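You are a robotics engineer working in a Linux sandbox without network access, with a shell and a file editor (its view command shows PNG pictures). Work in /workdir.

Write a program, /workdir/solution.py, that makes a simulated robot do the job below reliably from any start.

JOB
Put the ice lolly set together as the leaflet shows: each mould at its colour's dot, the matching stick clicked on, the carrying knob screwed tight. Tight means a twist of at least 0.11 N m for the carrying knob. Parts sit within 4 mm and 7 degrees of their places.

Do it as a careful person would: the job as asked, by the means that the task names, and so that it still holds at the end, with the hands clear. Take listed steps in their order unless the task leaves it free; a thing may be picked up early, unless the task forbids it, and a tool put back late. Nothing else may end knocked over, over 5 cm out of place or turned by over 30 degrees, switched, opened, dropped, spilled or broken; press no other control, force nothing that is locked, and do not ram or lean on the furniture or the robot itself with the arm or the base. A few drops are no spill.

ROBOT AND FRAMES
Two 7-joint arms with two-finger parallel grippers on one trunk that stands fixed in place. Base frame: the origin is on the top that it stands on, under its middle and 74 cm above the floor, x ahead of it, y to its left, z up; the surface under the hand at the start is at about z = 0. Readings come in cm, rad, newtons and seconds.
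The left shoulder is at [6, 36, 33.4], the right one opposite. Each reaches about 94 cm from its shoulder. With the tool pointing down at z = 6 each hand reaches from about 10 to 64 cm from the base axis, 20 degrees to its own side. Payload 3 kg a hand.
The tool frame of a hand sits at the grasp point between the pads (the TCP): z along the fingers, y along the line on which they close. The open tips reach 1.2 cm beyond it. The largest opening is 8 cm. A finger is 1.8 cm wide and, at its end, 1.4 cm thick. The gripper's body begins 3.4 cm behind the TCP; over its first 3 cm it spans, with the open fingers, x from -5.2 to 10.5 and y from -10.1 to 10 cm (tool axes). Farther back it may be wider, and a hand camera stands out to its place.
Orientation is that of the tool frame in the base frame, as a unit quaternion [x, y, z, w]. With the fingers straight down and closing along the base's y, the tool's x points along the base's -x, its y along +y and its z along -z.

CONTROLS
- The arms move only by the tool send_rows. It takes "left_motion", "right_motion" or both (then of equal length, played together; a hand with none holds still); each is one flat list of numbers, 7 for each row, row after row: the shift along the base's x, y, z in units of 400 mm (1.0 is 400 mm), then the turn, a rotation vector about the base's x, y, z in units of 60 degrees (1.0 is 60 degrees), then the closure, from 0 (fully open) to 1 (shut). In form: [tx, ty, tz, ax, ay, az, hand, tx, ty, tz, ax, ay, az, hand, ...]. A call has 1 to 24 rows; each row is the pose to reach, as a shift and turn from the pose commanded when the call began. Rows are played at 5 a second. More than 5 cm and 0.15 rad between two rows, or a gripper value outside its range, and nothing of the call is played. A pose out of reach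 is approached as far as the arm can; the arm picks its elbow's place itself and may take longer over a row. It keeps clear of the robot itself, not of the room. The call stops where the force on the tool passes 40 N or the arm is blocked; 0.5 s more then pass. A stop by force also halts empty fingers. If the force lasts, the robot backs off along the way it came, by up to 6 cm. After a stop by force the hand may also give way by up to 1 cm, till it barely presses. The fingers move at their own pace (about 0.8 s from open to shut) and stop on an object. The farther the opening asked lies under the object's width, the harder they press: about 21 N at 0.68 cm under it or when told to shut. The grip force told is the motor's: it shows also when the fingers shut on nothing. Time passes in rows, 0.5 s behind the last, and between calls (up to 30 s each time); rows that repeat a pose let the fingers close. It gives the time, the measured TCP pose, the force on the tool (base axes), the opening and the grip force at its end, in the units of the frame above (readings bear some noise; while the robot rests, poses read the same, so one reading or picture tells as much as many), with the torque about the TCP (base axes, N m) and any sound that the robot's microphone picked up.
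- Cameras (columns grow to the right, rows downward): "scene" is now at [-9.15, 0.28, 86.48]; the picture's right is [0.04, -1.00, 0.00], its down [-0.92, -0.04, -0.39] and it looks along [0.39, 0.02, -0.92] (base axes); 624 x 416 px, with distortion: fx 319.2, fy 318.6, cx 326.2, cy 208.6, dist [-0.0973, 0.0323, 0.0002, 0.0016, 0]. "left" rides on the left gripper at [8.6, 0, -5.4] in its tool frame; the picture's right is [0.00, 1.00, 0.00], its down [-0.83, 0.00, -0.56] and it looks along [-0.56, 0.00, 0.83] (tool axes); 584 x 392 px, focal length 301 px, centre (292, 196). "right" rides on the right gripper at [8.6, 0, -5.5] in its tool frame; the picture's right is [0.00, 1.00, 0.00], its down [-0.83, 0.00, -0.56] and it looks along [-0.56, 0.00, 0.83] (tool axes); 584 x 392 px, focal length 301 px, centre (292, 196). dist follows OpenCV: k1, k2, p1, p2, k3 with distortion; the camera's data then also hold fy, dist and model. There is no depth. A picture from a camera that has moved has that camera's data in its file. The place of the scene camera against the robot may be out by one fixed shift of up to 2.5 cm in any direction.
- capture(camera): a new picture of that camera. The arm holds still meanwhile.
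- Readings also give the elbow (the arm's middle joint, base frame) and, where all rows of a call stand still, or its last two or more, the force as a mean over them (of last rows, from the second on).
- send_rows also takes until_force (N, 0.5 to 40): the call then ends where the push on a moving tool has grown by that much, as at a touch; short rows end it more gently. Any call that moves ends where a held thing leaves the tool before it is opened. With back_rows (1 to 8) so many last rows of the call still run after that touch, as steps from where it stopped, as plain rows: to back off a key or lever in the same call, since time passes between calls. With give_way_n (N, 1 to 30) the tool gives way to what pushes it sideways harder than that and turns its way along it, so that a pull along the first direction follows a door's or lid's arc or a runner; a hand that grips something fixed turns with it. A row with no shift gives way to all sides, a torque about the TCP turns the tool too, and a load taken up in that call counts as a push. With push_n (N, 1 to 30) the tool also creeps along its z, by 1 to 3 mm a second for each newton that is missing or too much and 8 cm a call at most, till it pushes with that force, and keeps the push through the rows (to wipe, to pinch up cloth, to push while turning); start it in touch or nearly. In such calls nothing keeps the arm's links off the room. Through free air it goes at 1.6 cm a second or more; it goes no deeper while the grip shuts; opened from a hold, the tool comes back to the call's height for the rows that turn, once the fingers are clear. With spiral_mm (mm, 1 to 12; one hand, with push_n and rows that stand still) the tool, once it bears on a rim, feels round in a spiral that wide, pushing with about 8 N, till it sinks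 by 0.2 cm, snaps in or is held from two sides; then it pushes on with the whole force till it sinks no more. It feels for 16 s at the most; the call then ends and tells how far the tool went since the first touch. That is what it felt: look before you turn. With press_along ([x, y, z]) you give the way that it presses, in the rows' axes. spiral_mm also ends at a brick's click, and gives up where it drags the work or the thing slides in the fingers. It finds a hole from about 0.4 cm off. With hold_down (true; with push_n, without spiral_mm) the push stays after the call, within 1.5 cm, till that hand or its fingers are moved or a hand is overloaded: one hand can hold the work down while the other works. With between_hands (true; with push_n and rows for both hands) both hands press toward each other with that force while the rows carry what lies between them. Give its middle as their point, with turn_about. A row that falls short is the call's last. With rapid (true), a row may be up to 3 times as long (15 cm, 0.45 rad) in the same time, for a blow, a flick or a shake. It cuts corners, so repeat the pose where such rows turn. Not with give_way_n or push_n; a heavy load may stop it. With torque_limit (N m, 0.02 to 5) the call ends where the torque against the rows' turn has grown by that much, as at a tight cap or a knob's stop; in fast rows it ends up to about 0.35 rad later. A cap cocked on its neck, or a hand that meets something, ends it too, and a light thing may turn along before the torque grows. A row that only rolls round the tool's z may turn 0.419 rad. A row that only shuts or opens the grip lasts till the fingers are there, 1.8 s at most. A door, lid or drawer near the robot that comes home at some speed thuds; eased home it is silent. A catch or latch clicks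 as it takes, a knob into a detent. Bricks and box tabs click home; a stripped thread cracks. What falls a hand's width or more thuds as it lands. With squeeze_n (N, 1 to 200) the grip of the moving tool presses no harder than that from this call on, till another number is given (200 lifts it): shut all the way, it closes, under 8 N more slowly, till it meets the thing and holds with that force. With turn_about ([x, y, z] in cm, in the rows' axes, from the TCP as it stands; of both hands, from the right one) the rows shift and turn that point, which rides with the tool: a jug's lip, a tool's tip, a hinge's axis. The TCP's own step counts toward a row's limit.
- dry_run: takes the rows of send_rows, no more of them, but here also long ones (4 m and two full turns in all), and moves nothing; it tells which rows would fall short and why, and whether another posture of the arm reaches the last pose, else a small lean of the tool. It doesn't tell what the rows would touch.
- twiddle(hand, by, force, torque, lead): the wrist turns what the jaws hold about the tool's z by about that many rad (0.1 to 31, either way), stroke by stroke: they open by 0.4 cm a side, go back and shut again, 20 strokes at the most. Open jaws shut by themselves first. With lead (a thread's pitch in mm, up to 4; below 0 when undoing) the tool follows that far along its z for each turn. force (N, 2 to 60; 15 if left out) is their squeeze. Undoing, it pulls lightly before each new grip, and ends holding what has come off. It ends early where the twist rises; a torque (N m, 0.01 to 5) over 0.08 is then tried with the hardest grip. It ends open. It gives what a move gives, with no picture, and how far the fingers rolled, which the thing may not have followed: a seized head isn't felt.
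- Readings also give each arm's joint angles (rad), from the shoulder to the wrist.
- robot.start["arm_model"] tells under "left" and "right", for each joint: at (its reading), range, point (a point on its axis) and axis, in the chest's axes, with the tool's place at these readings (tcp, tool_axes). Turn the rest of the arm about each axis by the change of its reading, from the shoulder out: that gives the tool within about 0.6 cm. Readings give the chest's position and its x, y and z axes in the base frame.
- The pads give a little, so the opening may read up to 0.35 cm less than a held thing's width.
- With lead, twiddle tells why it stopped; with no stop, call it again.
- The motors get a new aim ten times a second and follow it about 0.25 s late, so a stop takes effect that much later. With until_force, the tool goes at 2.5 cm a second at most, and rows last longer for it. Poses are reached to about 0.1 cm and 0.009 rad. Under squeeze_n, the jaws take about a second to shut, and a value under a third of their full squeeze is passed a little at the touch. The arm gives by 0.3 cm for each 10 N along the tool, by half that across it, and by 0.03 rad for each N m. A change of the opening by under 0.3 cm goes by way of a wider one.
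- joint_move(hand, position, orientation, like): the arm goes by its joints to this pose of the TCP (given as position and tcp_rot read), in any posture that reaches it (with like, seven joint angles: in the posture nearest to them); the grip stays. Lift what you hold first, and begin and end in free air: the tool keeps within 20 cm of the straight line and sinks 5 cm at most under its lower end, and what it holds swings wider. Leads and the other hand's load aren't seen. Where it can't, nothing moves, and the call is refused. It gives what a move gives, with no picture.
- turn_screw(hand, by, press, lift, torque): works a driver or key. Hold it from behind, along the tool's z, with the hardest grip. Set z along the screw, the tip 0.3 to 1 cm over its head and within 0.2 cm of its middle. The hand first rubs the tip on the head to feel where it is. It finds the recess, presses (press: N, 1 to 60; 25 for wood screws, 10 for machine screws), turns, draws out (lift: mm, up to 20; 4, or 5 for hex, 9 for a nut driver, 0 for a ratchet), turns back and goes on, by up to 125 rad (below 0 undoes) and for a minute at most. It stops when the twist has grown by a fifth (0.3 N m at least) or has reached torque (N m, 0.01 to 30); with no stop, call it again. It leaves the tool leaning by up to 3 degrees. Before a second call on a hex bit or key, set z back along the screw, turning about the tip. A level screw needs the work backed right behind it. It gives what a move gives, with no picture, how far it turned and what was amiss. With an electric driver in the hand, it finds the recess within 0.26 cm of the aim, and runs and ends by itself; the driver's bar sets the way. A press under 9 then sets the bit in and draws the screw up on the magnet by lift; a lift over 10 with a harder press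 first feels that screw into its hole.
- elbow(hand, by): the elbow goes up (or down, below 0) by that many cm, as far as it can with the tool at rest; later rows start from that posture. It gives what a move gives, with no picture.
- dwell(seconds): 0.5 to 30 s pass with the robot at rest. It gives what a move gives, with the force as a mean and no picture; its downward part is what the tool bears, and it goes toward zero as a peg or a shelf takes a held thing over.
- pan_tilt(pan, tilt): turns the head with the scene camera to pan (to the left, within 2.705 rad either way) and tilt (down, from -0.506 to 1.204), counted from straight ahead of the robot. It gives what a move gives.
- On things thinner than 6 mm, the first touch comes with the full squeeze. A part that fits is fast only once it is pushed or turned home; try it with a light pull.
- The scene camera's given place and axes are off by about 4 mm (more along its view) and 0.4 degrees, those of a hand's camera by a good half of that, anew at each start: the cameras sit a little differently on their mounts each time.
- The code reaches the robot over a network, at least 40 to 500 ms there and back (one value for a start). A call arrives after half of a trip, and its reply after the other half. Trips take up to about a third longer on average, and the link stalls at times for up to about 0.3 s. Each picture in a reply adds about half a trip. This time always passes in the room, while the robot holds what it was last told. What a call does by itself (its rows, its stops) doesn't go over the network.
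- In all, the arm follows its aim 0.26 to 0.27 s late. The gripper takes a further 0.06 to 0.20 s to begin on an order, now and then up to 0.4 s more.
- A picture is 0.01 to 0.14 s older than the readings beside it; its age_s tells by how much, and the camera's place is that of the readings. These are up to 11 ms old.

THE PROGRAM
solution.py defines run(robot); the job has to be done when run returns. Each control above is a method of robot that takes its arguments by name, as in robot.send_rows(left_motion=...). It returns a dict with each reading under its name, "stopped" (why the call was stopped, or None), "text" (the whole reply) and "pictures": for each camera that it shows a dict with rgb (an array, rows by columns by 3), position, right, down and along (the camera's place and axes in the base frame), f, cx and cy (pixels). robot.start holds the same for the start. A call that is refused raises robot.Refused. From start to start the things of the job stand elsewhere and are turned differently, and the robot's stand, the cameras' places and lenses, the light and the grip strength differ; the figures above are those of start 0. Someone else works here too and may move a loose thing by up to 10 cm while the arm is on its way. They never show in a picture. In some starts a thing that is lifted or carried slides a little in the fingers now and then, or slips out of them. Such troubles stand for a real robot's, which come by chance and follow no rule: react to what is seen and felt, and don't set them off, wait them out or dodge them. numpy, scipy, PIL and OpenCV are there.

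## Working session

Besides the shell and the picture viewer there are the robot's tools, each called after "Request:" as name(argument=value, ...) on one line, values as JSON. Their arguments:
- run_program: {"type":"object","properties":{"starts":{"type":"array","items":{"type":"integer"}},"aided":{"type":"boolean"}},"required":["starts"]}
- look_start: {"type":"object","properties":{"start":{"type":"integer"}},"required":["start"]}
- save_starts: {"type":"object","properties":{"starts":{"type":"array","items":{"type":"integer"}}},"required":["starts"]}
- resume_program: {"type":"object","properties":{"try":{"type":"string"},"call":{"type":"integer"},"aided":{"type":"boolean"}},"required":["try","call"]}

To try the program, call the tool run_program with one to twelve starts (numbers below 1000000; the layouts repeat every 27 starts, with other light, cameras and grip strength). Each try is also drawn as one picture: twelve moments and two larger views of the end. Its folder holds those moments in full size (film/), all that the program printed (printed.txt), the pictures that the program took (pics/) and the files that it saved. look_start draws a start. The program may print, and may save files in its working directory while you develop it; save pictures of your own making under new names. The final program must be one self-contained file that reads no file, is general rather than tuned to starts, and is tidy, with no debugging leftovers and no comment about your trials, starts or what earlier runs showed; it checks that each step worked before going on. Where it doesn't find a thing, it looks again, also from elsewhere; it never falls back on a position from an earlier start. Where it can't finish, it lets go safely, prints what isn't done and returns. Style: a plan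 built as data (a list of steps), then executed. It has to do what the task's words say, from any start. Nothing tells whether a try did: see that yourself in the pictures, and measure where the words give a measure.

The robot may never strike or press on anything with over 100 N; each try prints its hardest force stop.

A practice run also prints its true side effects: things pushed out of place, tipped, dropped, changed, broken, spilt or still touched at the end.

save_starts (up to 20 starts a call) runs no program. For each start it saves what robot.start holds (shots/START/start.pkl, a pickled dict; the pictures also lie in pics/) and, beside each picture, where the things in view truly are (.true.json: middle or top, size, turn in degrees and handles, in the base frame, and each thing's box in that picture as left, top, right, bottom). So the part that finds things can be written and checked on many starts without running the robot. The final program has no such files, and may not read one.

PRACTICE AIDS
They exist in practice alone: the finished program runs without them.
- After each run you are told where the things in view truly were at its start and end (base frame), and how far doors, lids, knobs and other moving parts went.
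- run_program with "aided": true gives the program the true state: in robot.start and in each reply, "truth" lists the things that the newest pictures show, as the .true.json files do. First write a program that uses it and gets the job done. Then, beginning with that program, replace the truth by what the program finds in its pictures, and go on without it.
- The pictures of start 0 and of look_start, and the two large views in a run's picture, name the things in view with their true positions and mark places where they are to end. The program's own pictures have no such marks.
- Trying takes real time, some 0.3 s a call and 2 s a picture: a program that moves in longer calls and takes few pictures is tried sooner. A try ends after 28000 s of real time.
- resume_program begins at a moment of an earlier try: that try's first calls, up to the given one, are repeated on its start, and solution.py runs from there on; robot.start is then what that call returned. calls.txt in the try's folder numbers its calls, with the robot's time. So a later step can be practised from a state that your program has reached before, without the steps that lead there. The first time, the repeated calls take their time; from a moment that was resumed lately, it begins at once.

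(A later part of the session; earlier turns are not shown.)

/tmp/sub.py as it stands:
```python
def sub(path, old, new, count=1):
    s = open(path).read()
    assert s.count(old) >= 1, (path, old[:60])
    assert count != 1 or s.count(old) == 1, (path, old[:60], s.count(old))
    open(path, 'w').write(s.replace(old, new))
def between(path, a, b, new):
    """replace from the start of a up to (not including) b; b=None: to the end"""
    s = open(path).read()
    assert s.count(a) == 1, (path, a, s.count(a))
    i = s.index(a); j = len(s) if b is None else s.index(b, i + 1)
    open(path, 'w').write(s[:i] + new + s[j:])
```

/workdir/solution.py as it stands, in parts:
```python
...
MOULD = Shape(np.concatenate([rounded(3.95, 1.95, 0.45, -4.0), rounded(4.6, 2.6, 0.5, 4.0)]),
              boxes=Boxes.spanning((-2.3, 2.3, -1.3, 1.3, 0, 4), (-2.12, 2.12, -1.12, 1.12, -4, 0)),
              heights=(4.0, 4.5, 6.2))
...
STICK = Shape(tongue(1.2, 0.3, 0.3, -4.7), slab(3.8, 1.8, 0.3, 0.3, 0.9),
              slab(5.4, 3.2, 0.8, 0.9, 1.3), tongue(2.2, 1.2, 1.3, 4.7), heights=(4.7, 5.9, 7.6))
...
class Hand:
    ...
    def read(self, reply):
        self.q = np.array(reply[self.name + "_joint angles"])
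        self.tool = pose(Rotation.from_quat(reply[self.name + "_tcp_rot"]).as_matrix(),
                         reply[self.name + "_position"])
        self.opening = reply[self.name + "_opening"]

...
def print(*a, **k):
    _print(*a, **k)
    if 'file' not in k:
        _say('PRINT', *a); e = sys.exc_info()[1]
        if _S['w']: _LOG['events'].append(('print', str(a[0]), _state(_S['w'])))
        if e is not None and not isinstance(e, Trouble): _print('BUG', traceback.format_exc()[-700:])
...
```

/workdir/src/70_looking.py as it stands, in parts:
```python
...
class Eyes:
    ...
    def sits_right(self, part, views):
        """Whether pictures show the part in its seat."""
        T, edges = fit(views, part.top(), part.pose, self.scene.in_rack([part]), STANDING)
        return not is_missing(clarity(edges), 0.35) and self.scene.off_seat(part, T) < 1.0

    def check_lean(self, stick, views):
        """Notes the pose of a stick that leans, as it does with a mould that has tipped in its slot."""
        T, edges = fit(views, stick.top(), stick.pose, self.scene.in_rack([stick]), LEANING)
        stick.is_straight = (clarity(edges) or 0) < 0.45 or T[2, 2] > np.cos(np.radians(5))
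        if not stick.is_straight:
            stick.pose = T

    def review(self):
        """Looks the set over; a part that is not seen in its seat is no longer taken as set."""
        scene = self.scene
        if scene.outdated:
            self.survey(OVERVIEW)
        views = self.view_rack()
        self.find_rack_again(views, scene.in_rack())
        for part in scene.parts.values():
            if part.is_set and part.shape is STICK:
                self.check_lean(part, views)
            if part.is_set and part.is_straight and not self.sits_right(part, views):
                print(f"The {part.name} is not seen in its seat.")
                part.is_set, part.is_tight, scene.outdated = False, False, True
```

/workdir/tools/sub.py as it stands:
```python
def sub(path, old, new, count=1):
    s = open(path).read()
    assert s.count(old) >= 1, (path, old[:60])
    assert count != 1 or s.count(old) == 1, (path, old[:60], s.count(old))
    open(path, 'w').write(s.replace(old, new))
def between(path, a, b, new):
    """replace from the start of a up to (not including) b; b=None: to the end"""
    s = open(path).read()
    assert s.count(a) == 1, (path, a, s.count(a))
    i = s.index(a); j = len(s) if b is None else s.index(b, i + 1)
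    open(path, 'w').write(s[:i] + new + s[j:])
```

```bash
cd /workdir && cat src/65_planning.py; cat build.py; cat tools/devlog.py
```

```text
# ----------------------------------------------------------------------------
# Choosing grips.  Costs are in no unit: 0 is as easy as can be, 2 is about
# the bother of passing a part to the other hand.
# ----------------------------------------------------------------------------

HOVER, RISE, FINGERTIP = 5.0, 8.0, 1.2
PASSING_COST, CLEARING_COST, AWKWARD = 2.0, 3.0, 7.0
MEETING_PLACES = np.array([(34, -12, 26), (34, 12, 26), (38, 0, 36)], float)

# Where a shape may be held: the point, the axis along which the fingers close, the width
# there, the cost, and by how many degrees the pads may be askew and still get a hold.
GRIP_SITES = {
    MOULD: [((0, 0, 3.6), EY, 2.5, 0.0, 30), ((0, 0, 3.6), EX, 4.5, 0.6, 15),
            ((0, 0, -1.6), EY, 2.15, 0.2, 30), ((0, 0, -1.6), EX, 4.15, 0.3, 15)],
    STICK: [((0, 0, 3.3), EY, 1.2, 0.0, 45), ((0, 0, 3.1), EX, 2.2, 0.7, 30),
            ((0, 0, -2.0), EY, 0.3, 0.1, 45), ((0, 0, -3.4), EY, 0.3, 0.2, 45),
            ((0, 0, -2.0), EX, 1.2, 0.3, 30), ((0, 0, -3.4), EX, 1.2, 0.4, 30),
            ((0, 0, 1.1), EY, 3.2, 1.5, 15), ((0, 0, 1.1), EX, 5.4, 1.5, 15),
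            ((-2.25, 0, 0.8), EZ, 1.0, 1.0, 30), ((2.25, 0, 0.8), EZ, 1.0, 1.0, 30),
            ((0, -1.35, 1.1), EZ, 0.4, 0.5, 45), ((0, 1.35, 1.1), EZ, 0.4, 0.5, 45)],
    KNOB: [((0, 0, 4.4), EY, 3.1, 0.0, 0), ((0, 0, 0.3), EY, 1.2, 0.2, 45), ((0, 0, -2.3), EY, 1.2, 0.3, 45)]}

# tool is in the part's frame; short is how far the TCP stays back from the point that is held.
GRIP = np.dtype([("tool", float, (4, 4)), ("width", float), ("opening", float), ("short", float),
                 ("cost", float), ("play", float), ("number", int)])

# The hand hovers in that posture; way_out holds the shifts that free the part.
Pick = namedtuple("Pick", "cost hand grip posture way_out", defaults=[None] * 4)


def swept(tool, opening):
    """The gripper on its way in to a pose."""
    return [gripper(opening).at(backed(tool, by)) for by in (0, HOVER / 2, HOVER)]


def least_gap(solids, sweep):
    return np.min([solids.gap(boxes, 1.5) for boxes in sweep], 0)


def tightness(gap, least=0.1):
    return np.where(gap < least, np.inf, 2.5 * np.maximum(0.8 - gap, 0))


@functools.cache
def grips_of(shape):
    """All the grips with the pads flat on a shape."""
    grips = []
    for point, axis, width, cost, play in GRIP_SITES[shape]:
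        ahead = EX if axis is EZ else -EZ
        site = pose(np.stack([np.cross(axis, ahead), axis, ahead], -1), point)
        for pitch, flip, short in itertools.product(np.radians(np.arange(0, 360, 15)), (0, np.pi), (0, 0.5, 0.9)):
            tool = backed(site @ turn(1, pitch) @ turn(2, flip), short)
            if least_gap(shape.boxes, swept(tool, width + 1.4) + [gripper(width + 0.3).at(tool)]) > 0.05:
                for spin in np.radians(np.arange(0, 180, 30) if shape.is_round else [0]):
                    grips.append((turn(2, spin) @ tool, width, width + 1.4, short, cost + 1.6 * short,
                                  np.radians(play + 1), len(grips)))
    return np.array(grips, GRIP).view(np.recarray)


@functools.cache
def askew_grips(shape):
    """The grips, and the same turned a little off.  Closing the pads squares the part up again."""
    spins = np.concatenate([[0 * EX]] + [ring(np.radians(15 * k), 0, 4 + 4 * k)[:, [0, 2, 1]] for k in (1, 2, 3)])
    number, which = np.nonzero(length(spins) < grips_of(shape).play[:, None])
    grips, angle = grips_of(shape)[number], length(spins[which])
    contact = shift(np.outer(grips.short, EZ))
    grips.tool = grips.tool @ contact @ pose(rotation_of(spins[which])) @ inverse(contact)
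    grips.opening = np.minimum(grips.opening + 2.2 * angle, WIDEST - 0.1)
    grips.cost += 2.2 * angle / np.sqrt(grips.play)
    return grips


@functools.cache
def room_for(shape, number):
    """Which grips leave room for the other hand to take the grip of that number."""
    grips = grips_of(shape)
    return least_gap(joined(swept(grips.tool[number], grips.opening[number])), swept(grips.tool, grips.opening)) > 0.8


class Planner:
    def __init__(self, robot):
        self.robot, self.scene = robot, robot.scene

    def reach(self, hand, paths, without=(), other_at=RESTING):
        q, cost = self.robot.space(hand, GRIPPER_BODY, other_at, without).reach(paths)
        return q, np.where(hand.unbarred(q), cost, np.inf)

    def settings(self, hand, part, grips, openings):
        """For each grip: the cost of setting the part in, the posture above its seat, and that seat."""
        count = 6 if part.shape.is_round else 2
        seats = part.seat @ turn(2, np.arange(count) * 2 * np.pi / count)
        tools = (self.scene.rack.pose @ seats @ grips[:, None]).reshape(-1, 4, 4)
        lean = np.arccos(np.clip(-tools[:, 2, 2], -1, 1))
        cost = np.where(lean < (0.4 if part.shape.is_round else 1.1), lean + lean ** 2, np.inf)
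        near = self.scene.solids([part]).near(tools[0, :3, 3], 35)
        some = np.flatnonzero(cost < np.inf)
        opening = np.repeat(openings, count)[some]
        sweep = swept(tools[some], opening) + [gripper(opening).at(raised(tools[some], by)) for by in (2, RISE / 2)]
        cost[some] += tightness(least_gap(near, sweep), 0.25)
        some, q = np.flatnonzero(cost < np.inf), np.zeros((len(tools), 7))
        q[some], effort = self.reach(hand, np.stack([backed(tools[some], HOVER), tools[some],
                                                     raised(tools[some], RISE)], 1), [part])
        cost[some] += effort
        best = cost.reshape(-1, count).argmin(1)
        rows = np.arange(len(grips)) * count + best
        return cost[rows], q[rows], seats[best]

    def onward(self, part):
        """For each hand: what it would cost to get the part to its seat from each of its grips."""
        grips = grips_of(part.shape)
        deep = grips[(grips.short < 0.6) & (grips.cost < 1.0)]
        setting = {hand: self.settings(hand, part, deep.tool, deep.opening)[0] for hand in self.robot.hands}
        costs = {}
        for hand, own in setting.items():
            others = setting[self.robot.other(hand)] + deep.cost
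            cost = np.full(len(grips), (own + deep.cost).min() + 2.5 * PASSING_COST)
            cost[deep.number] = np.minimum(cost[deep.number], own)
            for k in np.argsort(others)[:10]:
                cost = np.minimum(cost, np.where(room_for(part.shape, deep.number[k]), others[k] + PASSING_COST, np.inf))
            costs[hand] = cost
        return costs

    def surroundings(self, part):
        """What the fingers must not touch near a part, and the parts that lie about."""
        lying = [other for other in self.scene.parts.values() if other.lies() and other is not part]
        hard = self.scene.solids(lying + [part, self.scene.heaps]) + self.scene.feet
        return hard.near(part.pose[:3, 3], 35), joined(other.solids() for other in lying)

    def way_out(self, part, hard):
        """The shifts that free a part: out of its holder, or from under what overhangs it."""
        if not part.lies():
            return np.outer((0.25, RISE / 2, RISE), part.pose[:3, 2])
        asides = np.concatenate([[0 * EX]] + [ring(by, 0.25) for by in (2, 4, 7, 10)])
        ways = np.stack([asides, asides + 2.5 * EZ, asides + 5.5 * EZ], 1)
        on_the_way = np.concatenate([ways[:, :1] / 2 + 0.3 * EZ, ways + 0.3 * EZ, ways + 1.5 * EZ], 1)
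        moved = part.shape.boxes.at(shift(on_the_way) @ part.pose)
        gaps = np.minimum(hard.gap(moved).min(1), -0.3)
        if self.scene.stand.pose is not None and part.pose[2, 3] < STAND_TOP - 1:
            gaps += np.minimum(ABOVE_STAND.at(self.scene.stand.pose).gap(moved)[:, -1], 0)
        return ways[(gaps - 0.05 * length(asides)).argmax()]

    def pick(self, part):
        """The best way to pick a part up; its cost is infinite if there is none."""
        hard, lying = self.surroundings(part)
        way_out, onward = self.way_out(part, hard), self.onward(part)
        best = self.pick_along(part, way_out, hard, lying, onward)
        if best.cost == np.inf and part.lies():
            return self.pick_along(part, way_out[:-1], hard, lying, onward)
        return best

    def pick_along(self, part, way_out, hard, lying, onward):
        grips = askew_grips(part.shape)
        tools = part.pose @ grips.tool
        cost = grips.cost + 0.4 * (1 + tools[:, 2, 2])
        if part.is_in_holder():
            # Pads that close askew would turn the holder along with the part.
            cost += 3 * (grips.cost - grips_of(part.shape).cost[grips.number])
        for failed in part.failed_grips:
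            distance, angle = apart(tools, failed)
            cost += 1.5 * np.exp(-(distance / 2) ** 2 - (angle / 0.5) ** 2)
        hope = cost + np.minimum(*onward.values())[grips.number]
        hope[(tools[:, 2, 2] > 0.1) | (apply(tools, SHUT_GRIPPER.T[:, :3, 3])[..., 2].min(-1) < 0.5)] = np.inf
        best = Pick(np.inf)
        for some in batches(np.argsort(hope), 150):
            if hope[some[0]] >= best.cost - 0.1:
                break
            crowding = self.crowding(part, grips[some], hard, lying, way_out)
            for hand in self.robot.hands:
                total = cost[some] + crowding + onward[hand][grips.number[some]]
                few = np.argsort(total)[:min(50, np.sum(total < best.cost))]
                paths = [shift(by) @ tools[some[few]] for by in way_out[::-1]] + [backed(tools[some[few]], HOVER)]
                q, effort = self.reach(hand, np.stack(paths, 1), [part, self.scene.heaps])
                if len(few) and (total[few] + effort).min() < best.cost:
                    k = (total[few] + effort).argmin()
                    best = Pick(total[few[k]] + effort[k], hand, grips[some[few[k]]], q[k], way_out)
        return best

    def crowding(self, part, grips, hard, lying, way_out):
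        """For each grip: the cost of too little room and of a poor view.

        At a price, the gripper may brush a part that lies beside, or dent a heap of cloth.
        """
        tools, heaps = part.pose @ grips.tool, self.scene.heaps
        cost = tightness(hard.gap(gripper(grips.opening).at(tools), 1.5))
        some = cost < np.inf
        if some.any():
            sweep = swept(tools[some], grips.opening[some])
            carried = [gripper(grips.width[some]).at(shift(by) @ tools[some]) for by in way_out]
            points = apply(part.pose, probes(part.shape)[0])
            eyes = (backed(tools[some], HOVER) @ CAMERA_MOUNT)[:, :3, 3]
            beside = least_gap(lying, sweep)
            cost[some] = (tightness(least_gap(hard, sweep + carried)) + tightness(least_gap(heaps, sweep + carried), -2)
                          + tightness(beside, -0.8) + 3 * (beside < -0.1)
                          + np.where(least_gap(part.solids(), sweep) < 0.05, np.inf, 0)
                          + [1.5 * (hard + lying + heaps).hides(eye, points).mean() for eye in eyes])
        return cost

    def clearing(self, part, worth):
        """The shift of the stand that best frees a part for less than that is worth, or None.

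        With it come the parts that lie in the stand's way.
        """
        scene, stand, best = self.scene, self.scene.stand, (None, [])
        if stand.pose is None or stand.solids().nearest(part.pose[:3, 3]) > 15:
            return best
        lying = [other for other in scene.parts.values() if other.lies() and other is not part]
        fixed = (scene.solids(scene.on_stand() + lying + [stand]) + scene.feet)[1:]
        for far, side in itertools.product((4, 8, 11), range(4)):
            facing, (ahead, across) = stand.pose @ turn(2, side * np.pi / 2), np.roll(STAND_HALF, side)
            by, path = far * facing[:3, 0], Boxes.spanning((ahead, ahead + far, -across, across, 0.5, 11)).at(facing)
            in_the_way = [other for other in lying if other.solids().gap(path) < 0.3]
            price = CLEARING_COST + 0.2 * far + PASSING_COST * len(in_the_way)
            helps = part in scene.on_stand() or by @ (part.pose - stand.pose)[:3, 3] < 0
            if helps and price < worth and fixed.gap(path) > 0.3 and self.sliding(by):
                with scene.supposing(scene.lying_near(part) + in_the_way):
                    scene.move_stand(by)
                    cost = self.pick(part).cost + price
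                if cost < worth:
                    worth, best = cost, (by, in_the_way)
        return best

    def sliding(self, by):
        """The best hand to slide the stand with, its posture to hover in and its pose on the stand; or None."""
        scene, stand = self.scene, self.scene.stand
        lean, flip, _ = lattice((0, -0.2, 0.2, -0.4, 0.4), (0, np.pi), [0]).T
        tips = shift(stand.pose[:3, 3] + STAND_TOP * EZ) @ frame_along(-EZ, stand.pose[:3, 1])
        tools, options = backed(tips @ turn(1, lean) @ turn(2, flip), FINGERTIP), []
        gaps = [scene.solids(without + [stand]).gap(gripper(WIDEST).at(T), 1.5)
                for without, T in (([], tools), (scene.on_stand(), shift(by) @ tools))]
        paths = np.stack([raised(shift(by) @ tools, HOVER), shift(by) @ tools, tools, raised(tools, HOVER)], 1)
        for hand in self.robot.hands:
            q, effort = self.reach(hand, paths, scene.on_stand())
            options += zip(tightness(np.minimum(*gaps)) + 2 * np.abs(lean) + effort, [hand] * len(q), q, tools)
        best = min(options, key=lambda option: option[0])
        return best[1:] if best[0] < np.inf else None

    def from_above(self, part, point):
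        """The best hand to come straight down on a point with, and the posture and pose to hover in."""
        tools = shift(point) @ turn(1, np.pi) @ turn(2, np.arange(12) * np.pi / 6)
        options = []
        for hand in self.robot.hands:
            q, cost = self.reach(hand, np.stack([tools, backed(tools, HOVER)], 1), [part])
            options += zip(cost + 0.1 * length(q - hand.q), [hand] * len(q), q, backed(tools, HOVER))
        best = min(options, key=lambda option: option[0])
        if best[0] == np.inf:
            raise NoWay("no arm reaches it from above")
        return best[1:]

    def passing(self, giver, opening):
        """The other hand's best grip on the giver's load, and both postures and tool poses to meet in."""
        taker, part = self.robot.other(giver), giver.load
        grips = grips_of(part.shape)
        gap = least_gap(joined(swept(inverse(giver.held), opening)), swept(grips.tool, grips.opening))
        cost = grips.cost + self.onward(part)[taker] + np.where(gap < 0.4, np.inf, 0.6 * np.maximum(2 - gap, 0))
        for k in np.argsort(cost)[:min(6, np.sum(cost < np.inf))]:
            meeting = self.meeting(giver, taker, grips[k])
            if meeting:
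                return (grips[k],) + meeting
        raise Trouble("the hands cannot meet")

    def meeting(self, giver, taker, grip):
        turns = frame_along(sphere_points(60), EX)[:, None] @ turn(2, np.arange(10) * np.pi / 5)
        places = (shift(MEETING_PLACES)[:, None, None] @ turns).reshape(-1, 4, 4)
        giving, taking = places @ inverse(giver.held), places @ grip.tool
        ease = sum(tools[:, :3, 2] @ [0.1, -0.6 * np.sign(hand.arm.shoulder[1]), -0.8]
                   for hand, tools in ((giver, giving), (taker, taking)))
        some = np.argsort(-ease)[:120]
        giving, taking = giving[some], taking[some]
        q_giver, giver_cost = self.reach(giver, np.stack([backed(giving, HOVER), giving], 1), other_at=None)
        q_taker, taker_cost = self.reach(taker, np.stack([taking, backed(taking, HOVER)], 1), other_at=None)
        cost = giver_cost + taker_cost + 0.02 * giving[:, 2, 3]
        for k in np.argsort(cost)[:30]:
            if cost[k] == np.inf:
                break
            close = taker.arm.follow(q_taker[k], taking[k])[0]
            space = Space(taker.arm, GRIPPER_BODY, GRIPPER_BODY.at(giving[k]), giver.arm.balls(giver.arm.frames(q_giver[k])))
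            if (space.clearance(np.array([q_taker[k], close])).min() > 0.3
                    and self.robot.space(giver, giver.carried()).clearance(q_giver[k, None]) > TRAVEL_MARGIN):
                return q_giver[k], giving[k], q_taker[k], backed(taking[k], HOVER)
        return None
import glob,sys
def build(out='solution.py',extra=(),upto='99'):
    parts=[open(f).read().strip('\n') for f in sorted(glob.glob('/workdir/src/*.py')) if f.split('/')[-1][:2]<=upto]+[open(f).read().strip('\n') for f in extra]
    open('/workdir/'+out,'w').write('\n\n\n'.join(parts)+'\n')
if __name__=='__main__':
    build('core.py'); build('solution.py',sys.argv[1:])
# ---- development logging (never part of the final program)
import pickle, sys, time, traceback
np.set_printoptions(precision=2, suppress=True, linewidth=200)
_LOG = dict(events=[], pics=[]); _OUT = open('dev.txt', 'w'); _S = dict(truth={}, t=0.0, n=0, w=None)
def _say(*a): print(f"[{_S['n']} {_S['t']:.0f}s]", *a, file=_OUT, flush=True)
def _true(part):
    return _S['truth'].get('carrying knob' if part.name == 'knob' else 'lolly rack' if part.name == 'rack' else part.name.replace(' ', ' lolly '))
def _err(part, T):
    t = _true(part)
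    if t is None or T is None: return ''
    yaw = (np.degrees(np.arctan2(T[1, 0], T[0, 0])) - t['yaw'] + 90) % 180 - 90
    return f" ERR {T[:3, 3] - t['centre']} tilt {np.degrees(np.arccos(T[2, 2].clip(-1, 1))):.0f}/{t['tilt']} yaw {yaw:.0f}"
def _state(w):
    s = w.scene
    return dict(parts={n: (p.pose, p.match, p.is_set) for n, p in s.parts.items()}, rack=s.rack.pose, stand=s.stand.pose, block=s.block.pose, leaf=s.leaflet.pose,
                heaps=(s.heaps.T, s.heaps.half), table=(s.back, s.right, s.left),
                hands={h.name: dict(q=h.q, tool=h.tool, opening=h.opening, held=h.held, load=h.load and h.load.name, release=h.release, off=h.lens.offset, gains=h.lens.gains) for h in w.robot.hands})
class _Link:
    def __init__(s, link): s.link, s.start, s.Refused = link, link.start, link.Refused
    def __getattr__(s, name):
        def call(**k):
            _S['n'] += 1; before = _state(_S['w'])['hands']
            try: r = getattr(s.link, name)(**k)
            except s.link.Refused as e:
                _LOG.setdefault('jm', []).append((False, k.get('hand'), k.get('like'), before)); _say('REFUSED', name, str(e)[:200], k.get('hand'), np.array(k.get('like', [])), 'from', [h.q for h in _S['w'].robot.hands]); raise
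            _S['t'] = r.get('time', _S['t'])
            if name == 'capture':
                _S['truth'] = {t['name']: t for t in r.get('truth') or []}
                p = dict(r['pictures'][k['camera']]); p['rgb'] = cv2.imencode('.png', np.asarray(p['rgb']))[1]
                _LOG['pics'].append(dict(n=_S['n'], cam=k['camera'], pic=p, truth=_S['truth'], state=_state(_S['w'])))
                _say('  pic', len(_LOG['pics']) - 1, k['camera'])
            else:
                h = k.get('hand') or ('left' if 'left_motion' in k else 'right')
                _say('  ', name, h, np.array(r[h + '_position']), 'o', r[h + '_opening'], 'F', r[h + '_wrist_force'], 'Tz', r[h + '_wrist_torque'][2],
                     {a: b for a, b in k.items() if a not in ('hand', 'position', 'like', 'orientation') and 'motion' not in a} or '', (r['stopped'] or '').replace('the force on the tool changed by as much as was asked; the commanded pose now lies on the row\'s line, as far along as the tool got', 'FORCE')[:150],
                     'HEARD ' + str(r['heard']) if r.get('heard') else '', 'SHORT' if any('out of reach' in a for a in r) else '',
                     f"DQ like {np.array(k['like'])} got {np.array(r[h + '_joint angles'])}" if 'like' in k and np.abs(np.array(r[h + '_joint angles']) - k['like']).max() > 0.15 else '')
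                _S['last'] = r
                if 'like' in k: _LOG.setdefault('jm', []).append((True, h, k['like'], before))
            return r
        return call
def _wrap(cls, name, show):
    f = getattr(cls, name)
    def g(self, *a, **k):
        t = time.process_time(); r = f(self, *a, **k)
        _say(name, show(self, r, *a, **k), f'({time.process_time() - t:.1f}s)'); return r
    setattr(cls, name, g)
def _grip(g, sh):
    b = grips_of(sh)[g.number]
    return f"z{b.tool[2, 3]:.1f} w{g.width} p{np.degrees(np.arccos(-b.tool[2, 2].clip(-1, 1))):.0f} s{g.short} k{np.degrees(apart(b.tool, g.tool)[1]):.0f}"
_wrap(Planner, 'pick', lambda s, r, p: (_LOG['events'].append(('pick', p.name, _state(_S['w']))), f'{p.name} cost {r.cost:.1f} {r.hand.name} {_grip(r.grip, p.shape)} q{r.posture} out{r.way_out[0]}' if r.hand else f'{p.name} NONE')[1])
_wrap(Planner, 'passing', lambda s, r, g, o: f'{_grip(r[0], g.load.shape)}')
_wrap(Eyes, 'survey', lambda s, r, o: (_LOG['events'].append(('survey', '', _state(_S['w']))), ' '.join(f'{n[:3]}{n.split()[-1][0]}:{p.match:.2f}' for n, p in s.scene.parts.items()))[1])
_wrap(Eyes, 'refit', lambda s, r, p, v, *a: f'{p.name} {r[1] and round(float(r[1]), 2)} moved {difference(p.pose, r[0])}' + _err(p, r[0]))
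_wrap(Eyes, 'inspect', lambda s, r, h, v, **k: f'{h.load.name} {r and round(r, 2)} held {h.held[:3, 3]} z{h.held[:3, 2]}' + _err(h.load, h.tool @ h.held))
_wrap(Eyes, 'find_seat', lambda s, r, h, v, seat: f'{r[:3, 3]}' + (_err(s.scene.parts[h.load.colour + ' mould'], raised(r, -3.1)) if h.load.shape is STICK else _err(s.scene.rack, raised(s.scene.rack.pose, 3.2))))
_wrap(Eyes, 'sits_right', lambda s, r, p, v: f'{p.name} {r} off {(inverse(s.scene.rack.pose @ p.seat) @ p.pose)[:3, 3]}' + _err(p, p.pose))
_wrap(Eyes, 'confirm', lambda s, r, h, p: f'{p.name}' + _err(p, p.pose))
_wrap(Worker, 'press_on_top', lambda s, r, h, p, f: f'{p.name} z {p.pose[2, 3]:.2f}')
_wrap(Planner, 'clearing', lambda s, r, p, w: f'{p.name} worth {w:.1f} by {r[0]} {[o.name for o in r[1]]}')
_wrap(Worker, 'slide_stand', lambda s, r, by: f'{by} stand {s.scene.stand.pose[:3, 3]} yaw {np.degrees(np.arctan2(*s.scene.stand.pose[1::-1, 0])):.0f} home {s.scene.stand.home}')
_wrap(Worker, 'put_down', lambda s, r, h: f'{h.name} {h.tool[:3, 3]}')
_route = Space.route
def _route2(self, start, goal, dice, margin, barred):
    t = time.process_time(); r = _route(self, start, goal, dice, margin, barred); t = time.process_time() - t
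    if r is None or t > 2:
        _say('route', 'NONE' if r is None else len(r), f'({t:.1f}s)')
        _LOG.setdefault('routes', []).append((_S['n'], r, start, goal, margin, list(barred), 'left' if self.arm.shoulder[1] > 0 else 'right', _state(_S['w'])))
    return r
Space.route = _route2
_rows = Robot.rows
def _rows2(self, hand, poses, **o):
    r = _rows(self, hand, poses, **o)
    if r: _LOG.setdefault('lags', []).append((_S['n'], difference(hand.tool, poses[-1]), difference(poses[0], poses[-1]), len(poses), hand.q))
    return r
Robot.rows = _rows2
_winit = Worker.__init__
def _init(self, link): _winit(self, link); _S['w'] = self
Worker.__init__ = _init
_print = print
def print(*a, **k):
    _print(*a, **k)
    if 'file' not in k:
        _say('PRINT', *a); e = sys.exc_info()[1]
        if _S['w']: _LOG['events'].append(('print', str(a[0]), _state(_S['w'])))
        if e is not None and not isinstance(e, Trouble): _print('BUG', traceback.format_exc()[-700:])
_run = run
def run(robot):
    _LOG['start'] = {k: v for k, v in robot.start.items() if k != 'pictures'}
    try: _run(_Link(robot))
    except Exception: print(traceback.format_exc()[-900:])
    finally:
        _LOG['events'].append(('end', '', _state(_S['w']))); pickle.dump(_LOG, open('log.pkl', 'wb')); _print(f"calls {_S['n']} pics {len(_LOG['pics'])} cpu {time.process_time():.0f}")
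```

```bash
cd /workdir && cat > /tmp/e.py <<'EOF'
from sub import sub
sub('src/70_looking.py', '''        """Looks the set over; a part that is not seen in its seat is no longer taken as set."""
''', '''        """Looks the set over from the top down; a part that is not seen in its seat is no longer taken as set."""
''')
sub('src/70_looking.py', '''        for part in scene.parts.values():
            if part.is_set and part.shape is STICK:
                self.check_lean(part, views)
            if part.is_set and part.is_straight and not self.sits_right(part, views):
''', '''        for part in reversed(scene.parts.values()):
            if not part.is_set or (part.shape is MOULD and scene.parts[f"{part.colour} stick"].is_set):
                continue
            if part.shape is STICK:
                self.check_lean(part, views)
            if part.is_straight and not self.sits_right(part, views):
''')
EOF
./py /tmp/e.py && ./py build.py && wc solution.py && cat > tools/unused.py <<'EOF'
import ast, re, collections
src = open('/workdir/solution.py').read(); tree = ast.parse(src)
words = collections.Counter(re.findall(r'[A-Za-z_]\w*', src))
for n in ast.walk(tree):
    if isinstance(n, (ast.FunctionDef, ast.ClassDef)) and words[n.name] < 2 and not n.name.startswith('__'): print('def', n.name, n.lineno)
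    if isinstance(n, ast.Name) and isinstance(n.ctx, ast.Store) and words[n.id] < 2: print('name', n.id, n.lineno)
    if isinstance(n, ast.Attribute) and isinstance(n.ctx, ast.Store):
        loads = sum(1 for m in ast.walk(tree) if isinstance(m, ast.Attribute) and m.attr == n.attr and isinstance(m.ctx, ast.Load))
        if not loads: print('attr', n.attr, n.lineno)
    if isinstance(n, ast.FunctionDef):
        loads = {m.id for m in ast.walk(n) if isinstance(m, ast.Name) and isinstance(m.ctx, ast.Load)}
        for a in n.args.args + n.args.kwonlyargs:
            if a.arg not in loads and a.arg != 'self': print('arg', n.name, a.arg, n.lineno)
        for m in ast.walk(n):
            if isinstance(m, ast.Name) and isinstance(m.ctx, ast.Store) and m.id not in loads and m.id != '_': print('local', n.name, m.id, m.lineno)
print('longest', max(len(l) for l in src.splitlines()), sum(len(l) > 120 for l in src.splitlines()))
for w in ('open(', 'truth', 'pickle', 'trial', 'start 0', 'debug', 'TODO'):
    for i, l in enumerate(src.splitlines(), 1):
        if w in l: print(w, i, l.strip())
EOF
./py tools/unused.py
```

```text
  2471  14380 122041 solution.py
def run 2458
longest 125 8
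trial 1268 """Within this, some parts are gone, and things may be moved for a trial."""
```

```bash
cd /workdir && cat src/10_geometry.py src/20_arm.py src/30_space.py
```

```text
# ----------------------------------------------------------------------------
# Poses and solids.  Lengths are in cm; a pose is a 4 x 4 matrix, and most
# functions take whole stacks of them.
# ----------------------------------------------------------------------------

EX, EY, EZ = np.eye(3)


def unit(v):
    v = np.asarray(v, float)
    return v / np.maximum(np.linalg.norm(v, axis=-1, keepdims=True), 1e-9)


def length(v):
    return np.linalg.norm(v, axis=-1)


def batches(items, size):
    return [items[first:first + size] for first in range(0, len(items), size)]


def pose(rotation=np.eye(3), position=(0, 0, 0)):
    shape = np.broadcast_shapes(np.shape(rotation)[:-2], np.shape(position)[:-1])
    T = np.zeros(shape + (4, 4))
    T[..., :3, :3], T[..., :3, 3], T[..., 3, 3] = rotation, position, 1
    return T


def shift(*position):
    return pose(position=position if len(position) == 3 else position[0])


def turn(axis, angle):
    """The turn about coordinate axis 0, 1 or 2."""
    i, j = (axis + 1) % 3, (axis + 2) % 3
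    T = np.zeros(np.shape(angle) + (4, 4))
    T[..., axis, axis] = T[..., 3, 3] = 1
    T[..., i, i] = T[..., j, j] = np.cos(angle)
    T[..., j, i] = np.sin(angle)
    T[..., i, j] = -T[..., j, i]
    return T


def flat_pose(x, y, yaw, z=0.0):
    return shift(np.stack(np.broadcast_arrays(x, y, z), -1)) @ turn(2, yaw)


def inverse(T):
    back = np.swapaxes(T[..., :3, :3], -1, -2)
    return pose(back, -(back @ T[..., :3, 3:])[..., 0])


def apply(T, points):
    """Points (n, 3) moved by poses (..., 4, 4) give (..., n, 3)."""
    return np.asarray(points, float) @ np.swapaxes(T[..., :3, :3], -1, -2) + T[..., None, :3, 3]


def rotation_of(vector):
    vector = np.asarray(vector, float)
    return Rotation.from_rotvec(vector.reshape(-1, 3)).as_matrix().reshape(vector.shape + (3,))


def difference(A, B):
    """Shift and rotation vector, in the outer frame, that lead from A to B."""
    R = B[..., :3, :3] @ np.swapaxes(A[..., :3, :3], -1, -2)
    spin = Rotation.from_matrix(R.reshape(-1, 3, 3)).as_rotvec().reshape(R.shape[:-1])
    return np.concatenate([B[..., :3, 3] - A[..., :3, 3], spin], -1)


def nudged(T, step):
    """The opposite of difference: T shifted and turned about its own origin."""
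    step = np.asarray(step, float)
    return pose(rotation_of(step[..., 3:]) @ T[..., :3, :3], T[..., :3, 3] + step[..., :3])


def apart(A, B):
    """Distance and angle between two poses."""
    step = difference(A, B)
    return length(step[..., :3]), length(step[..., 3:])


def frame_along(z, x_hint):
    z = unit(z)
    y = unit(np.cross(z, np.asarray(x_hint) + [1e-4, 2e-4, 3e-4]))
    return pose(np.stack([np.cross(y, z), y, z], -1))


def sphere_points(count):
    k = np.arange(count) + 0.5
    z, angle = 1 - 2 * k / count, k * np.pi * (3 - 5 ** 0.5)
    return np.stack([np.sqrt(1 - z * z) * np.cos(angle), np.sqrt(1 - z * z) * np.sin(angle), z], -1)


CORNERS = np.array(list(itertools.product((-1, 1), repeat=3)), float)


class Boxes:
    """A set of boxes: poses (..., n, 4, 4) and half sizes (n, 3)."""

    def __init__(self, T=np.zeros((0, 4, 4)), half=np.zeros((0, 3))):
        self.T, self.half = T, half

    @staticmethod
    def spanning(*spans):
        """From (x0, x1, y0, y1, z0, z1) for each box."""
        spans = np.array(spans, float).reshape(-1, 3, 2)
        return Boxes(shift(spans.mean(-1)), np.abs(spans[..., 1] - spans[..., 0]) / 2)

    def __len__(self):
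        return len(self.half)

    def __add__(self, other):
        return Boxes(np.concatenate([self.T, other.T]), np.concatenate([self.half, other.half]))

    def __getitem__(self, which):
        return Boxes(self.T[which], self.half[which])

    def at(self, T):
        return Boxes(T[..., None, :, :] @ self.T, self.half)

    def grown(self, by):
        return Boxes(self.T, self.half + by)

    def corners(self):
        return apply(self.T, CORNERS * self.half[:, None])

    def local(self, points):
        """Points (..., 3) in the frame of every box: (..., n, 3)."""
        back = inverse(self.T)
        flat = points.reshape(-1, 3) @ back[:, :3, :3].reshape(-1, 3).T + back[:, :3, 3].ravel()
        return flat.reshape(points.shape[:-1] + (len(self), 3))

    def distances(self, points):
        """Signed distance of points (..., 3) to every box: (..., n)."""
        d = np.abs(self.local(points)) - self.half
        deepest = np.maximum(np.maximum(d[..., 0], d[..., 1]), d[..., 2])
        np.maximum(d, 0, out=d)
        return np.sqrt(np.einsum("...i,...i", d, d)) + np.minimum(deepest, 0)

    def nearest(self, points):
        """Signed distance of points (..., 3) to the nearest box."""
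        parts = [self.distances(some).min(-1, initial=99) for some in batches(points.reshape(-1, 3), 3000)]
        return np.concatenate([np.zeros(0)] + parts).reshape(points.shape[:-1])

    def near(self, point, reach):
        return self[self.distances(np.asarray(point, float)) < reach]

    def hides(self, eye, points):
        """Whether a box lies on the line of sight to each point."""
        start, hidden = self.local(eye), [np.zeros(0, bool)]
        for some in batches(points, 3000):
            ray = self.local(some) - start + 1e-9
            a, b = (-self.half - start) / ray, (self.half - start) / ray
            enter, leave = np.minimum(a, b).max(-1), np.maximum(a, b).min(-1)
            hidden.append(((enter < leave) & (enter < 1) & (leave > 0)).any(-1))
        return np.concatenate(hidden)

    def gap(self, moving, enough=3.0):
        """Lower bound of the distance to each of a stack of box sets; below 0 they overlap."""
        if not len(self) or not len(moving):
            return np.full(moving.T.shape[:-3], 99.0)
        if moving.T.ndim > 3 and len(moving.T) > 200:
            return np.concatenate([self.gap(Boxes(T, moving.half), enough) for T in batches(moving.T, 200)])
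        gaps = self.distances(moving.T[..., :3, 3]) - length(moving.half)[:, None]
        close = np.nonzero(gaps < enough)
        M = inverse(self.T)[close[-1]] @ moving.T[close[:-1]]
        a, b = self.half[close[-1]], moving.half[close[-2]]
        R, t = M[:, :3, :3], M[:, :3, 3]
        size = np.abs(R)
        best = np.maximum(np.abs(t) - a - np.einsum("nij,nj->ni", size, b),
                          np.abs(np.einsum("nij,ni->nj", R, t)) - b - np.einsum("nij,ni->nj", size, a))
        one, two = [1, 2, 0], [2, 0, 1]
        across = (np.abs(t[:, two, None] * R[:, one] - t[:, one, None] * R[:, two])
                  - a[:, one, None] * size[:, two] - a[:, two, None] * size[:, one]
                  - b[:, None, one] * size[:, :, two] - b[:, None, two] * size[:, :, one])
        sine = np.sqrt(np.maximum(1 - R * R, 1e-9))
        across = np.where(sine > 0.05, across / sine, -99)
        gaps[close] = np.maximum(np.maximum(best.max(-1), across.max((-1, -2))), gaps[close])
        return gaps.min((-1, -2))


def joined(sets):
    return sum(sets, Boxes())


def column(radius, low, high, count=4):
    """Boxes that together make an upright prism with twice that many sides."""
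    half = radius * np.tan(np.pi / 2 / count)
    side = Boxes.spanning((-radius, radius, -half, half, low, high))
    return joined(side.at(turn(2, k * np.pi / count)) for k in range(count))
# ----------------------------------------------------------------------------
# The arms: kinematics and shape.
# ----------------------------------------------------------------------------

HANDS = ("left", "right")
WIDEST = 8.0

# From each joint to the next, with the arm stretched upward; the last ends at the TCP.
LINKS = np.array([[0, 0, 0], [0, 0, 0], [0, 0, 0], [8.25, 0, 31.6], [-8.25, 0, 38.4],
                  [0, 0, 0], [-8.8, 0, 20.7]])

# Balls that fill the right arm (link, x, y, z, radius); the left is its mirror image.
ARM_BALLS = np.array([
    [0, 0, 0, -29, 6.8], [0, 0, 0, -23, 6.4], [0, 0, 0, -17, 6.0], [0, 0, -1.5, -11, 6.0],
    [0, 0, -5, -5.5, 5.8], [0, 0, -7.3, 0, 5.9], [0, 0, 0, 0, 6.0], [0, 0, 7.3, 0, 5.9],
    [1, 0, 5, 5.5, 5.8], [1, 0, 1.5, 11, 6.0], [1, 0, 0, 17, 6.0],
    [2, 0, 0, 22, 5.9], [2, 3, -2.5, 26.5, 5.7],
    [3, 0, -5.8, 0, 5.6], [3, 0, 0, 0, 5.6], [3, 0, 5.8, 0, 5.6], [3, -5, 2.5, 5, 5.6],
    [3, -8.25, 0, 10, 5.8], [4, 0, 0, -23, 5.6],
    [4, 0, 4.5, -18.5, 4.6], [4, 0, 7.5, -14, 3.8], [4, 0, 8.5, -10, 3.9], [4, 0, 8.8, -5.5, 4.2],
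    [4, 0, 8.2, 0, 5.1], [4, 0, 3, 0, 5.0], [5, 0, 0, 0, 4.8], [5, -4.5, 0, 0, 4.7],
    [5, -8.8, 0, -5, 4.5], [5, -8.8, 0, 0, 4.6], [5, -8.8, 0, 4, 4.6]])
BALL_LINK = ARM_BALLS[:, 0].astype(int)
BALL_RADIUS = ARM_BALLS[:, 4]
ROOT_BALLS, INNER_BALLS = slice(0, 10), slice(0, 23)
MOVING_BALLS, FAR_BALLS = slice(4, None), slice(22, None)

GRIPPER_BODY = Boxes.spanning(
    (-2.05, 2.05, -10.2, 10.2, -11.6, -3.4), (-5.2, -2, -1.6, 1.6, -7.9, -4.1),
    (7.4, 11.2, -1.4, 1.4, -8.2, -4.5), (2, 8, -0.7, 0.7, -9.9, -6.8),
    (-3.2, 3.2, -2.6, 2.6, -11, -9.2), (-4.4, 4.4, -2.4, 2.4, -16, -10.8),
    (-3.5, 3.5, -3.8, 3.8, -16, -10.8), (-2.2, 2.2, -9.2, 9.2, -15, -11.2))
SHUT_GRIPPER = GRIPPER_BODY + Boxes.spanning(*[
    (-width, width, side * inner, side * outer, low, high) for side in (-1, 1)
    for width, inner, outer, low, high in ((0.9, 0, 1.45, -0.9, 1.2), (1.0, 0.8, 2.1, -2.0, -0.9),
                                           (1.05, 0.8, 2.7, -3.4, -2.0))])
FINGER_SIDES = np.outer([0] * len(GRIPPER_BODY) + [-1] * 3 + [1] * 3, EY)


def gripper(opening):
    return Boxes(shift(np.multiply.outer(opening, FINGER_SIDES / 2)) @ SHUT_GRIPPER.T, SHUT_GRIPPER.half)


def backed(tool, by):
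    """The tool drawn back along its fingers."""
    return tool @ shift(0, 0, -by)


def raised(T, by):
    return shift(0, 0, by) @ T


FOOT = Boxes.spanning((-15.5, 3, -9.8, 9.8, 0, 2), (-15.5, 0, -7.5, 7.5, 0, 12), (0, 7.3, -5.5, 5.5, 0, 3))
FARTHEST_BACK = -0.95


class Arm:
    """Geometry of one arm.  Joint values are as the robot reads them.

    The robot does not let the gripper's body into the guarded space around either arm's foot.
    """

    def __init__(self, model, chest):
        self.shoulder = np.array(model["point"][0]) + chest
        self.mirror = np.sign(model["axis"][0][2])
        self.signs = np.where(np.arange(7) % 2, 1, self.mirror)
        self.low, self.high = np.array(model["range"]).T
        self.ball_places = ARM_BALLS[:, 1:4] * [1, self.mirror, 1]
        self.low[1] = FARTHEST_BACK
        self.foot = FOOT.at(shift(self.shoulder * [1, 1, 0]))
        self.guarded = joined((FOOT.grown(2.0) + column(10, 0, 15.3, 6)).at(shift(self.shoulder * [1, side, 0]))
                              for side in (1, -1))

    def frames(self, q):
        angles = np.asarray(q) * self.signs
        T, frames = shift(self.shoulder), []
        for i in range(7):
            step = turn(1 if i % 2 else 2, angles[..., i])
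            step[..., :3, 3] = LINKS[i]
            T = T @ step
            frames.append(T)
        return np.stack(frames, -3)

    def tool(self, q):
        return self.frames(q)[..., 6, :, :]

    def balls(self, frames):
        F = frames[..., BALL_LINK, :3, :]
        return np.einsum("...ij,...j->...i", F[..., :3], self.ball_places) + F[..., 3]

    def slack(self, q):
        """How far the joints are from their ends, and the elbow from folding or stretching."""
        ends = np.minimum(q - self.low, self.high - q).min(-1)
        folded = self.high[3] - q[..., 3] - 0.1 * np.sin(q[..., 4]) ** 2
        return np.minimum(ends, np.minimum(folded, q[..., 3] - 0.62))

    def postures(self, tools, margin=0.1):
        """Joint values that reach each pose, one for every few degrees of the last joint.

        Returns the postures and the number of the pose that each belongs to.
        """
        rolls = np.arange(self.low[6] + margin, self.high[6] - margin, 0.11) * self.mirror
        index, q7 = (a.ravel() for a in np.meshgrid(np.arange(len(tools)), rolls, indexing="ij"))
        R6 = tools[index, :3, :3] @ turn(2, -q7)[:, :3, :3]
        wrist = tools[index, :3, 3] - R6 @ LINKS[6] - self.shoulder
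        upper, fore = length(LINKS[3]), length(LINKS[4])
        cosine = (length(wrist) ** 2 - upper ** 2 - fore ** 2) / (2 * upper * fore)
        q4 = np.arccos(np.clip(cosine, -1, 1)) + np.arccos(LINKS[3] @ LINKS[4] / (upper * fore))
        in_forearm = turn(1, -q4)[:, :3, :3] @ LINKS[3] + LINKS[4]
        in_hand = np.einsum("nji,nj->ni", R6, wrist)
        ratio = in_forearm[:, 2] / np.hypot(in_hand[:, 0], in_hand[:, 2])
        keep = (cosine < 1) & (q4 < self.high[3]) & (np.abs(ratio) < 1)
        index, q7, q4, R6, in_forearm, in_hand, ratio = (
            a[keep] for a in (index, q7, q4, R6, in_forearm, in_hand, ratio))
        found = []
        for bend in (1, -1):
            q6 = bend * np.arccos(ratio) - np.arctan2(in_hand[:, 0], in_hand[:, 2])
            ahead = np.cos(q6) * in_hand[:, 0] + np.sin(q6) * in_hand[:, 2]
            q5 = np.arctan2(0, in_forearm[:, 0]) - np.arctan2(in_hand[:, 1], ahead)
            R3 = R6 @ (turn(1, -q6) @ turn(2, -q5) @ turn(1, -q4))[:, :3, :3]
            for s in (1, -1):
                found.append(np.stack([np.arctan2(s * R3[:, 1, 2], s * R3[:, 0, 2]),
                                       s * np.arccos(np.clip(R3[:, 2, 2], -1, 1)),
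                                       np.arctan2(s * R3[:, 2, 1], -s * R3[:, 2, 0]),
                                       q4, q5, q6, q7], -1))
        q = (np.concatenate(found) * self.signs - self.low) % (2 * np.pi) + self.low
        keep = (self.slack(q) > margin) & (np.abs(q[:, [0, 2]]).max(-1) < 2.2)
        return q[keep], np.tile(index, 4)[keep]

    def follow(self, q, goal, rounds=5):
        """The postures nearest to q that reach the goals, and whether they do."""
        q = np.array(q, float)
        weight = np.array([1, 1, 1, 30, 30, 30.0])
        for _ in range(rounds):
            F = self.frames(q)
            axes = np.where((np.arange(7) % 2)[:, None], F[..., :3, 1], F[..., :3, 2]) * self.signs[:, None]
            J = np.concatenate([np.cross(axes, F[..., 6:, :3, 3] - F[..., :3, 3]), axes], -1) * weight
            error = difference(F[..., 6, :, :], goal) * weight
            step = (J @ np.linalg.solve(np.swapaxes(J, -1, -2) @ J + 0.5 * np.eye(6), error[..., None]))[..., 0]
            q += step * np.minimum(1, 0.5 / (np.abs(step).max(-1, keepdims=True) + 1e-9))
        distance, angle = apart(self.tool(q), goal)
        return q, (distance < 0.1) & (angle < 0.01)

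    def awkwardness(self, q):
        """Low for an upright elbow, a plain wrist and joints far from their ends."""
        return (0.25 * q[..., 2] ** 2 + 0.06 * q[..., 4] ** 2
                + 6 * np.maximum(0.25 - self.slack(q), 0) + 0.5 * np.maximum(0.2 - np.abs(q[..., 5]), 0))
# ----------------------------------------------------------------------------
# Finding a way.
# ----------------------------------------------------------------------------

TRAVEL_MARGIN = 2.0
ELBOW_PLAY = 1.0
RESTING = np.array([0.0, -0.6, 0.0, 1.9, 0.0, 1.6, 0.0])


class Space:
    """What one arm, with the boxes that its tool carries, has to keep clear of."""

    def __init__(self, arm, carried, solids, balls=np.zeros((0, 3))):
        self.arm, self.carried, self.solids, self.balls = arm, carried, solids, balls

    def clearance(self, q):
        """The least distance for each posture; distances to the arm itself count double."""
        if len(q) > 200:
            return np.concatenate([self.clearance(some) for some in batches(q, 200)])
        frames = self.arm.frames(q)
        tool, balls = frames[:, 6], self.arm.balls(frames)
        moving, radius = balls[:, MOVING_BALLS], BALL_RADIUS[MOVING_BALLS, None]
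        own = [self.arm.foot.gap(self.carried.at(tool)), self.arm.guarded.gap(GRIPPER_BODY.at(tool), 1.0),
               length(balls[:, FAR_BALLS, None] - balls[:, None, ROOT_BALLS])
               - BALL_RADIUS[FAR_BALLS, None] - BALL_RADIUS[ROOT_BALLS],
               self.carried.distances(apply(inverse(tool), balls[:, INNER_BALLS]))
               - BALL_RADIUS[INNER_BALLS, None]]
        gaps = [self.solids.distances(moving) - radius - ELBOW_PLAY,
                self.solids.gap(self.carried.at(tool))] + [2 * gap for gap in own]
        if len(self.balls):
            others = BALL_RADIUS[:len(self.balls)]
            gaps += [length(moving[:, :, None] - self.balls) - radius - others - ELBOW_PLAY,
                     self.carried.distances(apply(inverse(tool), self.balls)) - others[:, None]]
        return np.min([gap.reshape(len(q), -1).min(1) for gap in gaps], 0)

    def between(self, a, b):
        """Postures on the straight way from a to b, about 2 cm apart."""
        tools = self.arm.frames(np.linspace(a, b, 5))
        distance, angle = apart(tools[:-1], tools[1:])
        return np.linspace(a, b, 3 + int((distance + 11 * angle).sum(0).max() / 2))

    def retreats(self, q):
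        """Postures like q with the tool lifted or drawn back."""
        tool = self.arm.tool(q)
        goals = [raised(backed(tool, back), up) for up, back in ((0, 5), (6, 0), (0, 12), (14, 0), (26, 0))]
        return self.arm.follow(np.tile(q, (len(goals), 1)), np.array(goals), rounds=4)[0]

    def route(self, start, goal, dice, margin, barred):
        """Postures to go through, each on a straight way from the one before, or None.

        It keeps that margin where it can, and keeps away from the barred postures.
        """
        ends = np.array([start, goal])
        at_ends, end_tools = self.clearance(ends), self.arm.tool(ends)

        def free(q, growth):
            distance, angle = apart(self.arm.tool(q)[:, None], end_tools)
            needed = (at_ends - 0.15 + growth * (distance + 5 * angle)).min(1)
            near_barred = [np.abs(q - other).max(1) < min(0.35, 0.7 * np.abs(other - ends).max(1).min())
                           for other in barred]
            return ((self.clearance(q) > np.minimum(needed, margin))
                    & (self.arm.slack(q) > min(0.05, self.arm.slack(ends).min() - 0.02))
                    & ~np.any(near_barred, 0))

        if free(self.between(start, goal), 0.2).all():
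            return [goal]
        ups = np.concatenate([self.retreats(q) for q in (start, goal, ends.mean(0))]
                             + [np.where(np.arange(7) < joints, RESTING, ends) for joints in (4, 6)])
        for count, growth in ((0, 0.2), (60, 0.1)):
            a, b = (ups[dice.integers(len(ups), size=count)] for _ in range(2))
            nodes = np.concatenate([ups, a + (b - a) * dice.random((count, 1)) + 0.3 * dice.normal(size=(count, 7))])
            way = self.shortest(np.concatenate([ends, nodes[free(nodes, growth)]]), lambda q: free(q, growth).all())
            if way is not None:
                return way
        for growth in (0.05, 0.0):
            way = self.explore(ends, lambda q: free(q, growth), dice)
            if way is not None:
                way = self.straightened([start, *way, goal], lambda q: free(q, growth).all())
                return self.shortest(np.vstack([ends, *way[:-1], ups]), lambda q: free(q, growth).all()) or way
        return None

    def straightened(self, way, passes):
        """A way without its start, and without the postures that can be skipped."""
        if len(way) == 1:
            return []
        k = next(k for k in range(len(way) - 1, 0, -1) if k == 1 or passes(self.between(way[0], way[k])))
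        return [way[k]] + self.straightened(way[k:], passes)

    def explore(self, ends, free, dice, tries=400):
        """Grows a tree of postures from each end till the two meet; gives the postures on that way."""
        trees = [[end[None]] for end in ends]

        def grow(tree, target):
            branch = tree[length(np.array([branch[-1] for branch in tree]) - target).argmin()]
            steps = self.between(branch[-1], target)
            blocked = np.flatnonzero(~free(steps))
            if not len(blocked) or blocked[0] > 2:
                tree.append(np.vstack([branch, steps[blocked[0] - 2] if len(blocked) else target]))
            return tree[-1][-1], not len(blocked)

        for k in range(tries):
            tree, other = trees[k % 2], trees[1 - k % 2]
            size, around = len(tree), tree[dice.integers(len(tree))][-1]
            tip = grow(tree, around + dice.uniform(0.1, 0.7) * dice.normal(size=7))[0]
            if len(tree) > size and grow(other, tip)[1]:
                return np.concatenate([trees[0][-1][1:], trees[1][-1][-2:0:-1]])
        return None

    def shortest(self, nodes, passes, tries=150):
        """The shortest way from the first node to the second; only promising legs are tested."""
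        cost = np.abs(nodes[:, None] - nodes).max(-1) + 0.3 * length(nodes[:, None] - nodes) + 0.7
        passed = set()
        for _ in range(tries):
            before = dijkstra(cost, indices=0, return_predecessors=True)[1]
            if before[1] < 0:
                return None
            way = [1]
            while way[0]:
                way.insert(0, before[way[0]])
            for i, j in zip(way, way[1:]):
                if (i, j) not in passed and not passes(self.between(nodes[i], nodes[j])):
                    cost[i, j] = cost[j, i] = np.inf
                    break
                passed.add((i, j))
            else:
                return list(nodes[way[1:]])
        return None

    def legs(self, a, b):
        """The straight way from a to b, cut into legs on which the tool strays little."""
        path = self.arm.tool(np.linspace(a, b, 15))[:, :3, 3]
        stray = length(path - np.linspace(path[0], path[-1], 15)).max()
        sink = min(path[0, 2], path[-1, 2]) - path[:, 2].min()
        if stray < 15 and sink < 3 and np.abs(b - a).max() < 2.6:
            return [b]
        return self.legs(a, (a + b) / 2) + self.legs((a + b) / 2, b)

    def reach(self, paths):
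        """For each path of tool poses: the best posture to end it in, and what that costs."""
        best, costs = np.zeros((len(paths), 7)), np.full(len(paths), np.inf)
        if not len(paths):
            return best, costs
        q, index = self.arm.postures(paths[:, 0])
        order = np.lexsort((self.arm.awkwardness(q), index))
        rank = np.arange(len(order)) - np.searchsorted(index[order], index[order])
        chosen = order[np.isin(rank, (0, 2, 5, 9, 14, 21))]
        q, index, cost = q[chosen], index[chosen], np.zeros(len(chosen))
        for step in range(paths.shape[1]):
            if len(q):
                q, reached = self.arm.follow(q, paths[index, step], rounds=4 if step else 0)
                gap = self.clearance(q)
                cost = np.maximum(cost, self.arm.awkwardness(q) + 0.5 * np.maximum(2 - gap, 0))
                good = reached & (gap > 0.3) & (self.arm.slack(q) > 0.07)
                q, index, cost = q[good], index[good], cost[good]
        order = np.argsort(-cost)
        best[index[order]], costs[index[order]] = q[order], cost[order]
        return best, costs

    def cheapest(self, q, cost):
        """The number of the cheapest posture with room around it, or None."""
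        for some in batches(np.argsort(cost)[:3000], 150):
            free = self.clearance(q[some]) > TRAVEL_MARGIN
            if free.any():
                return some[free.argmax()]
        return None
```

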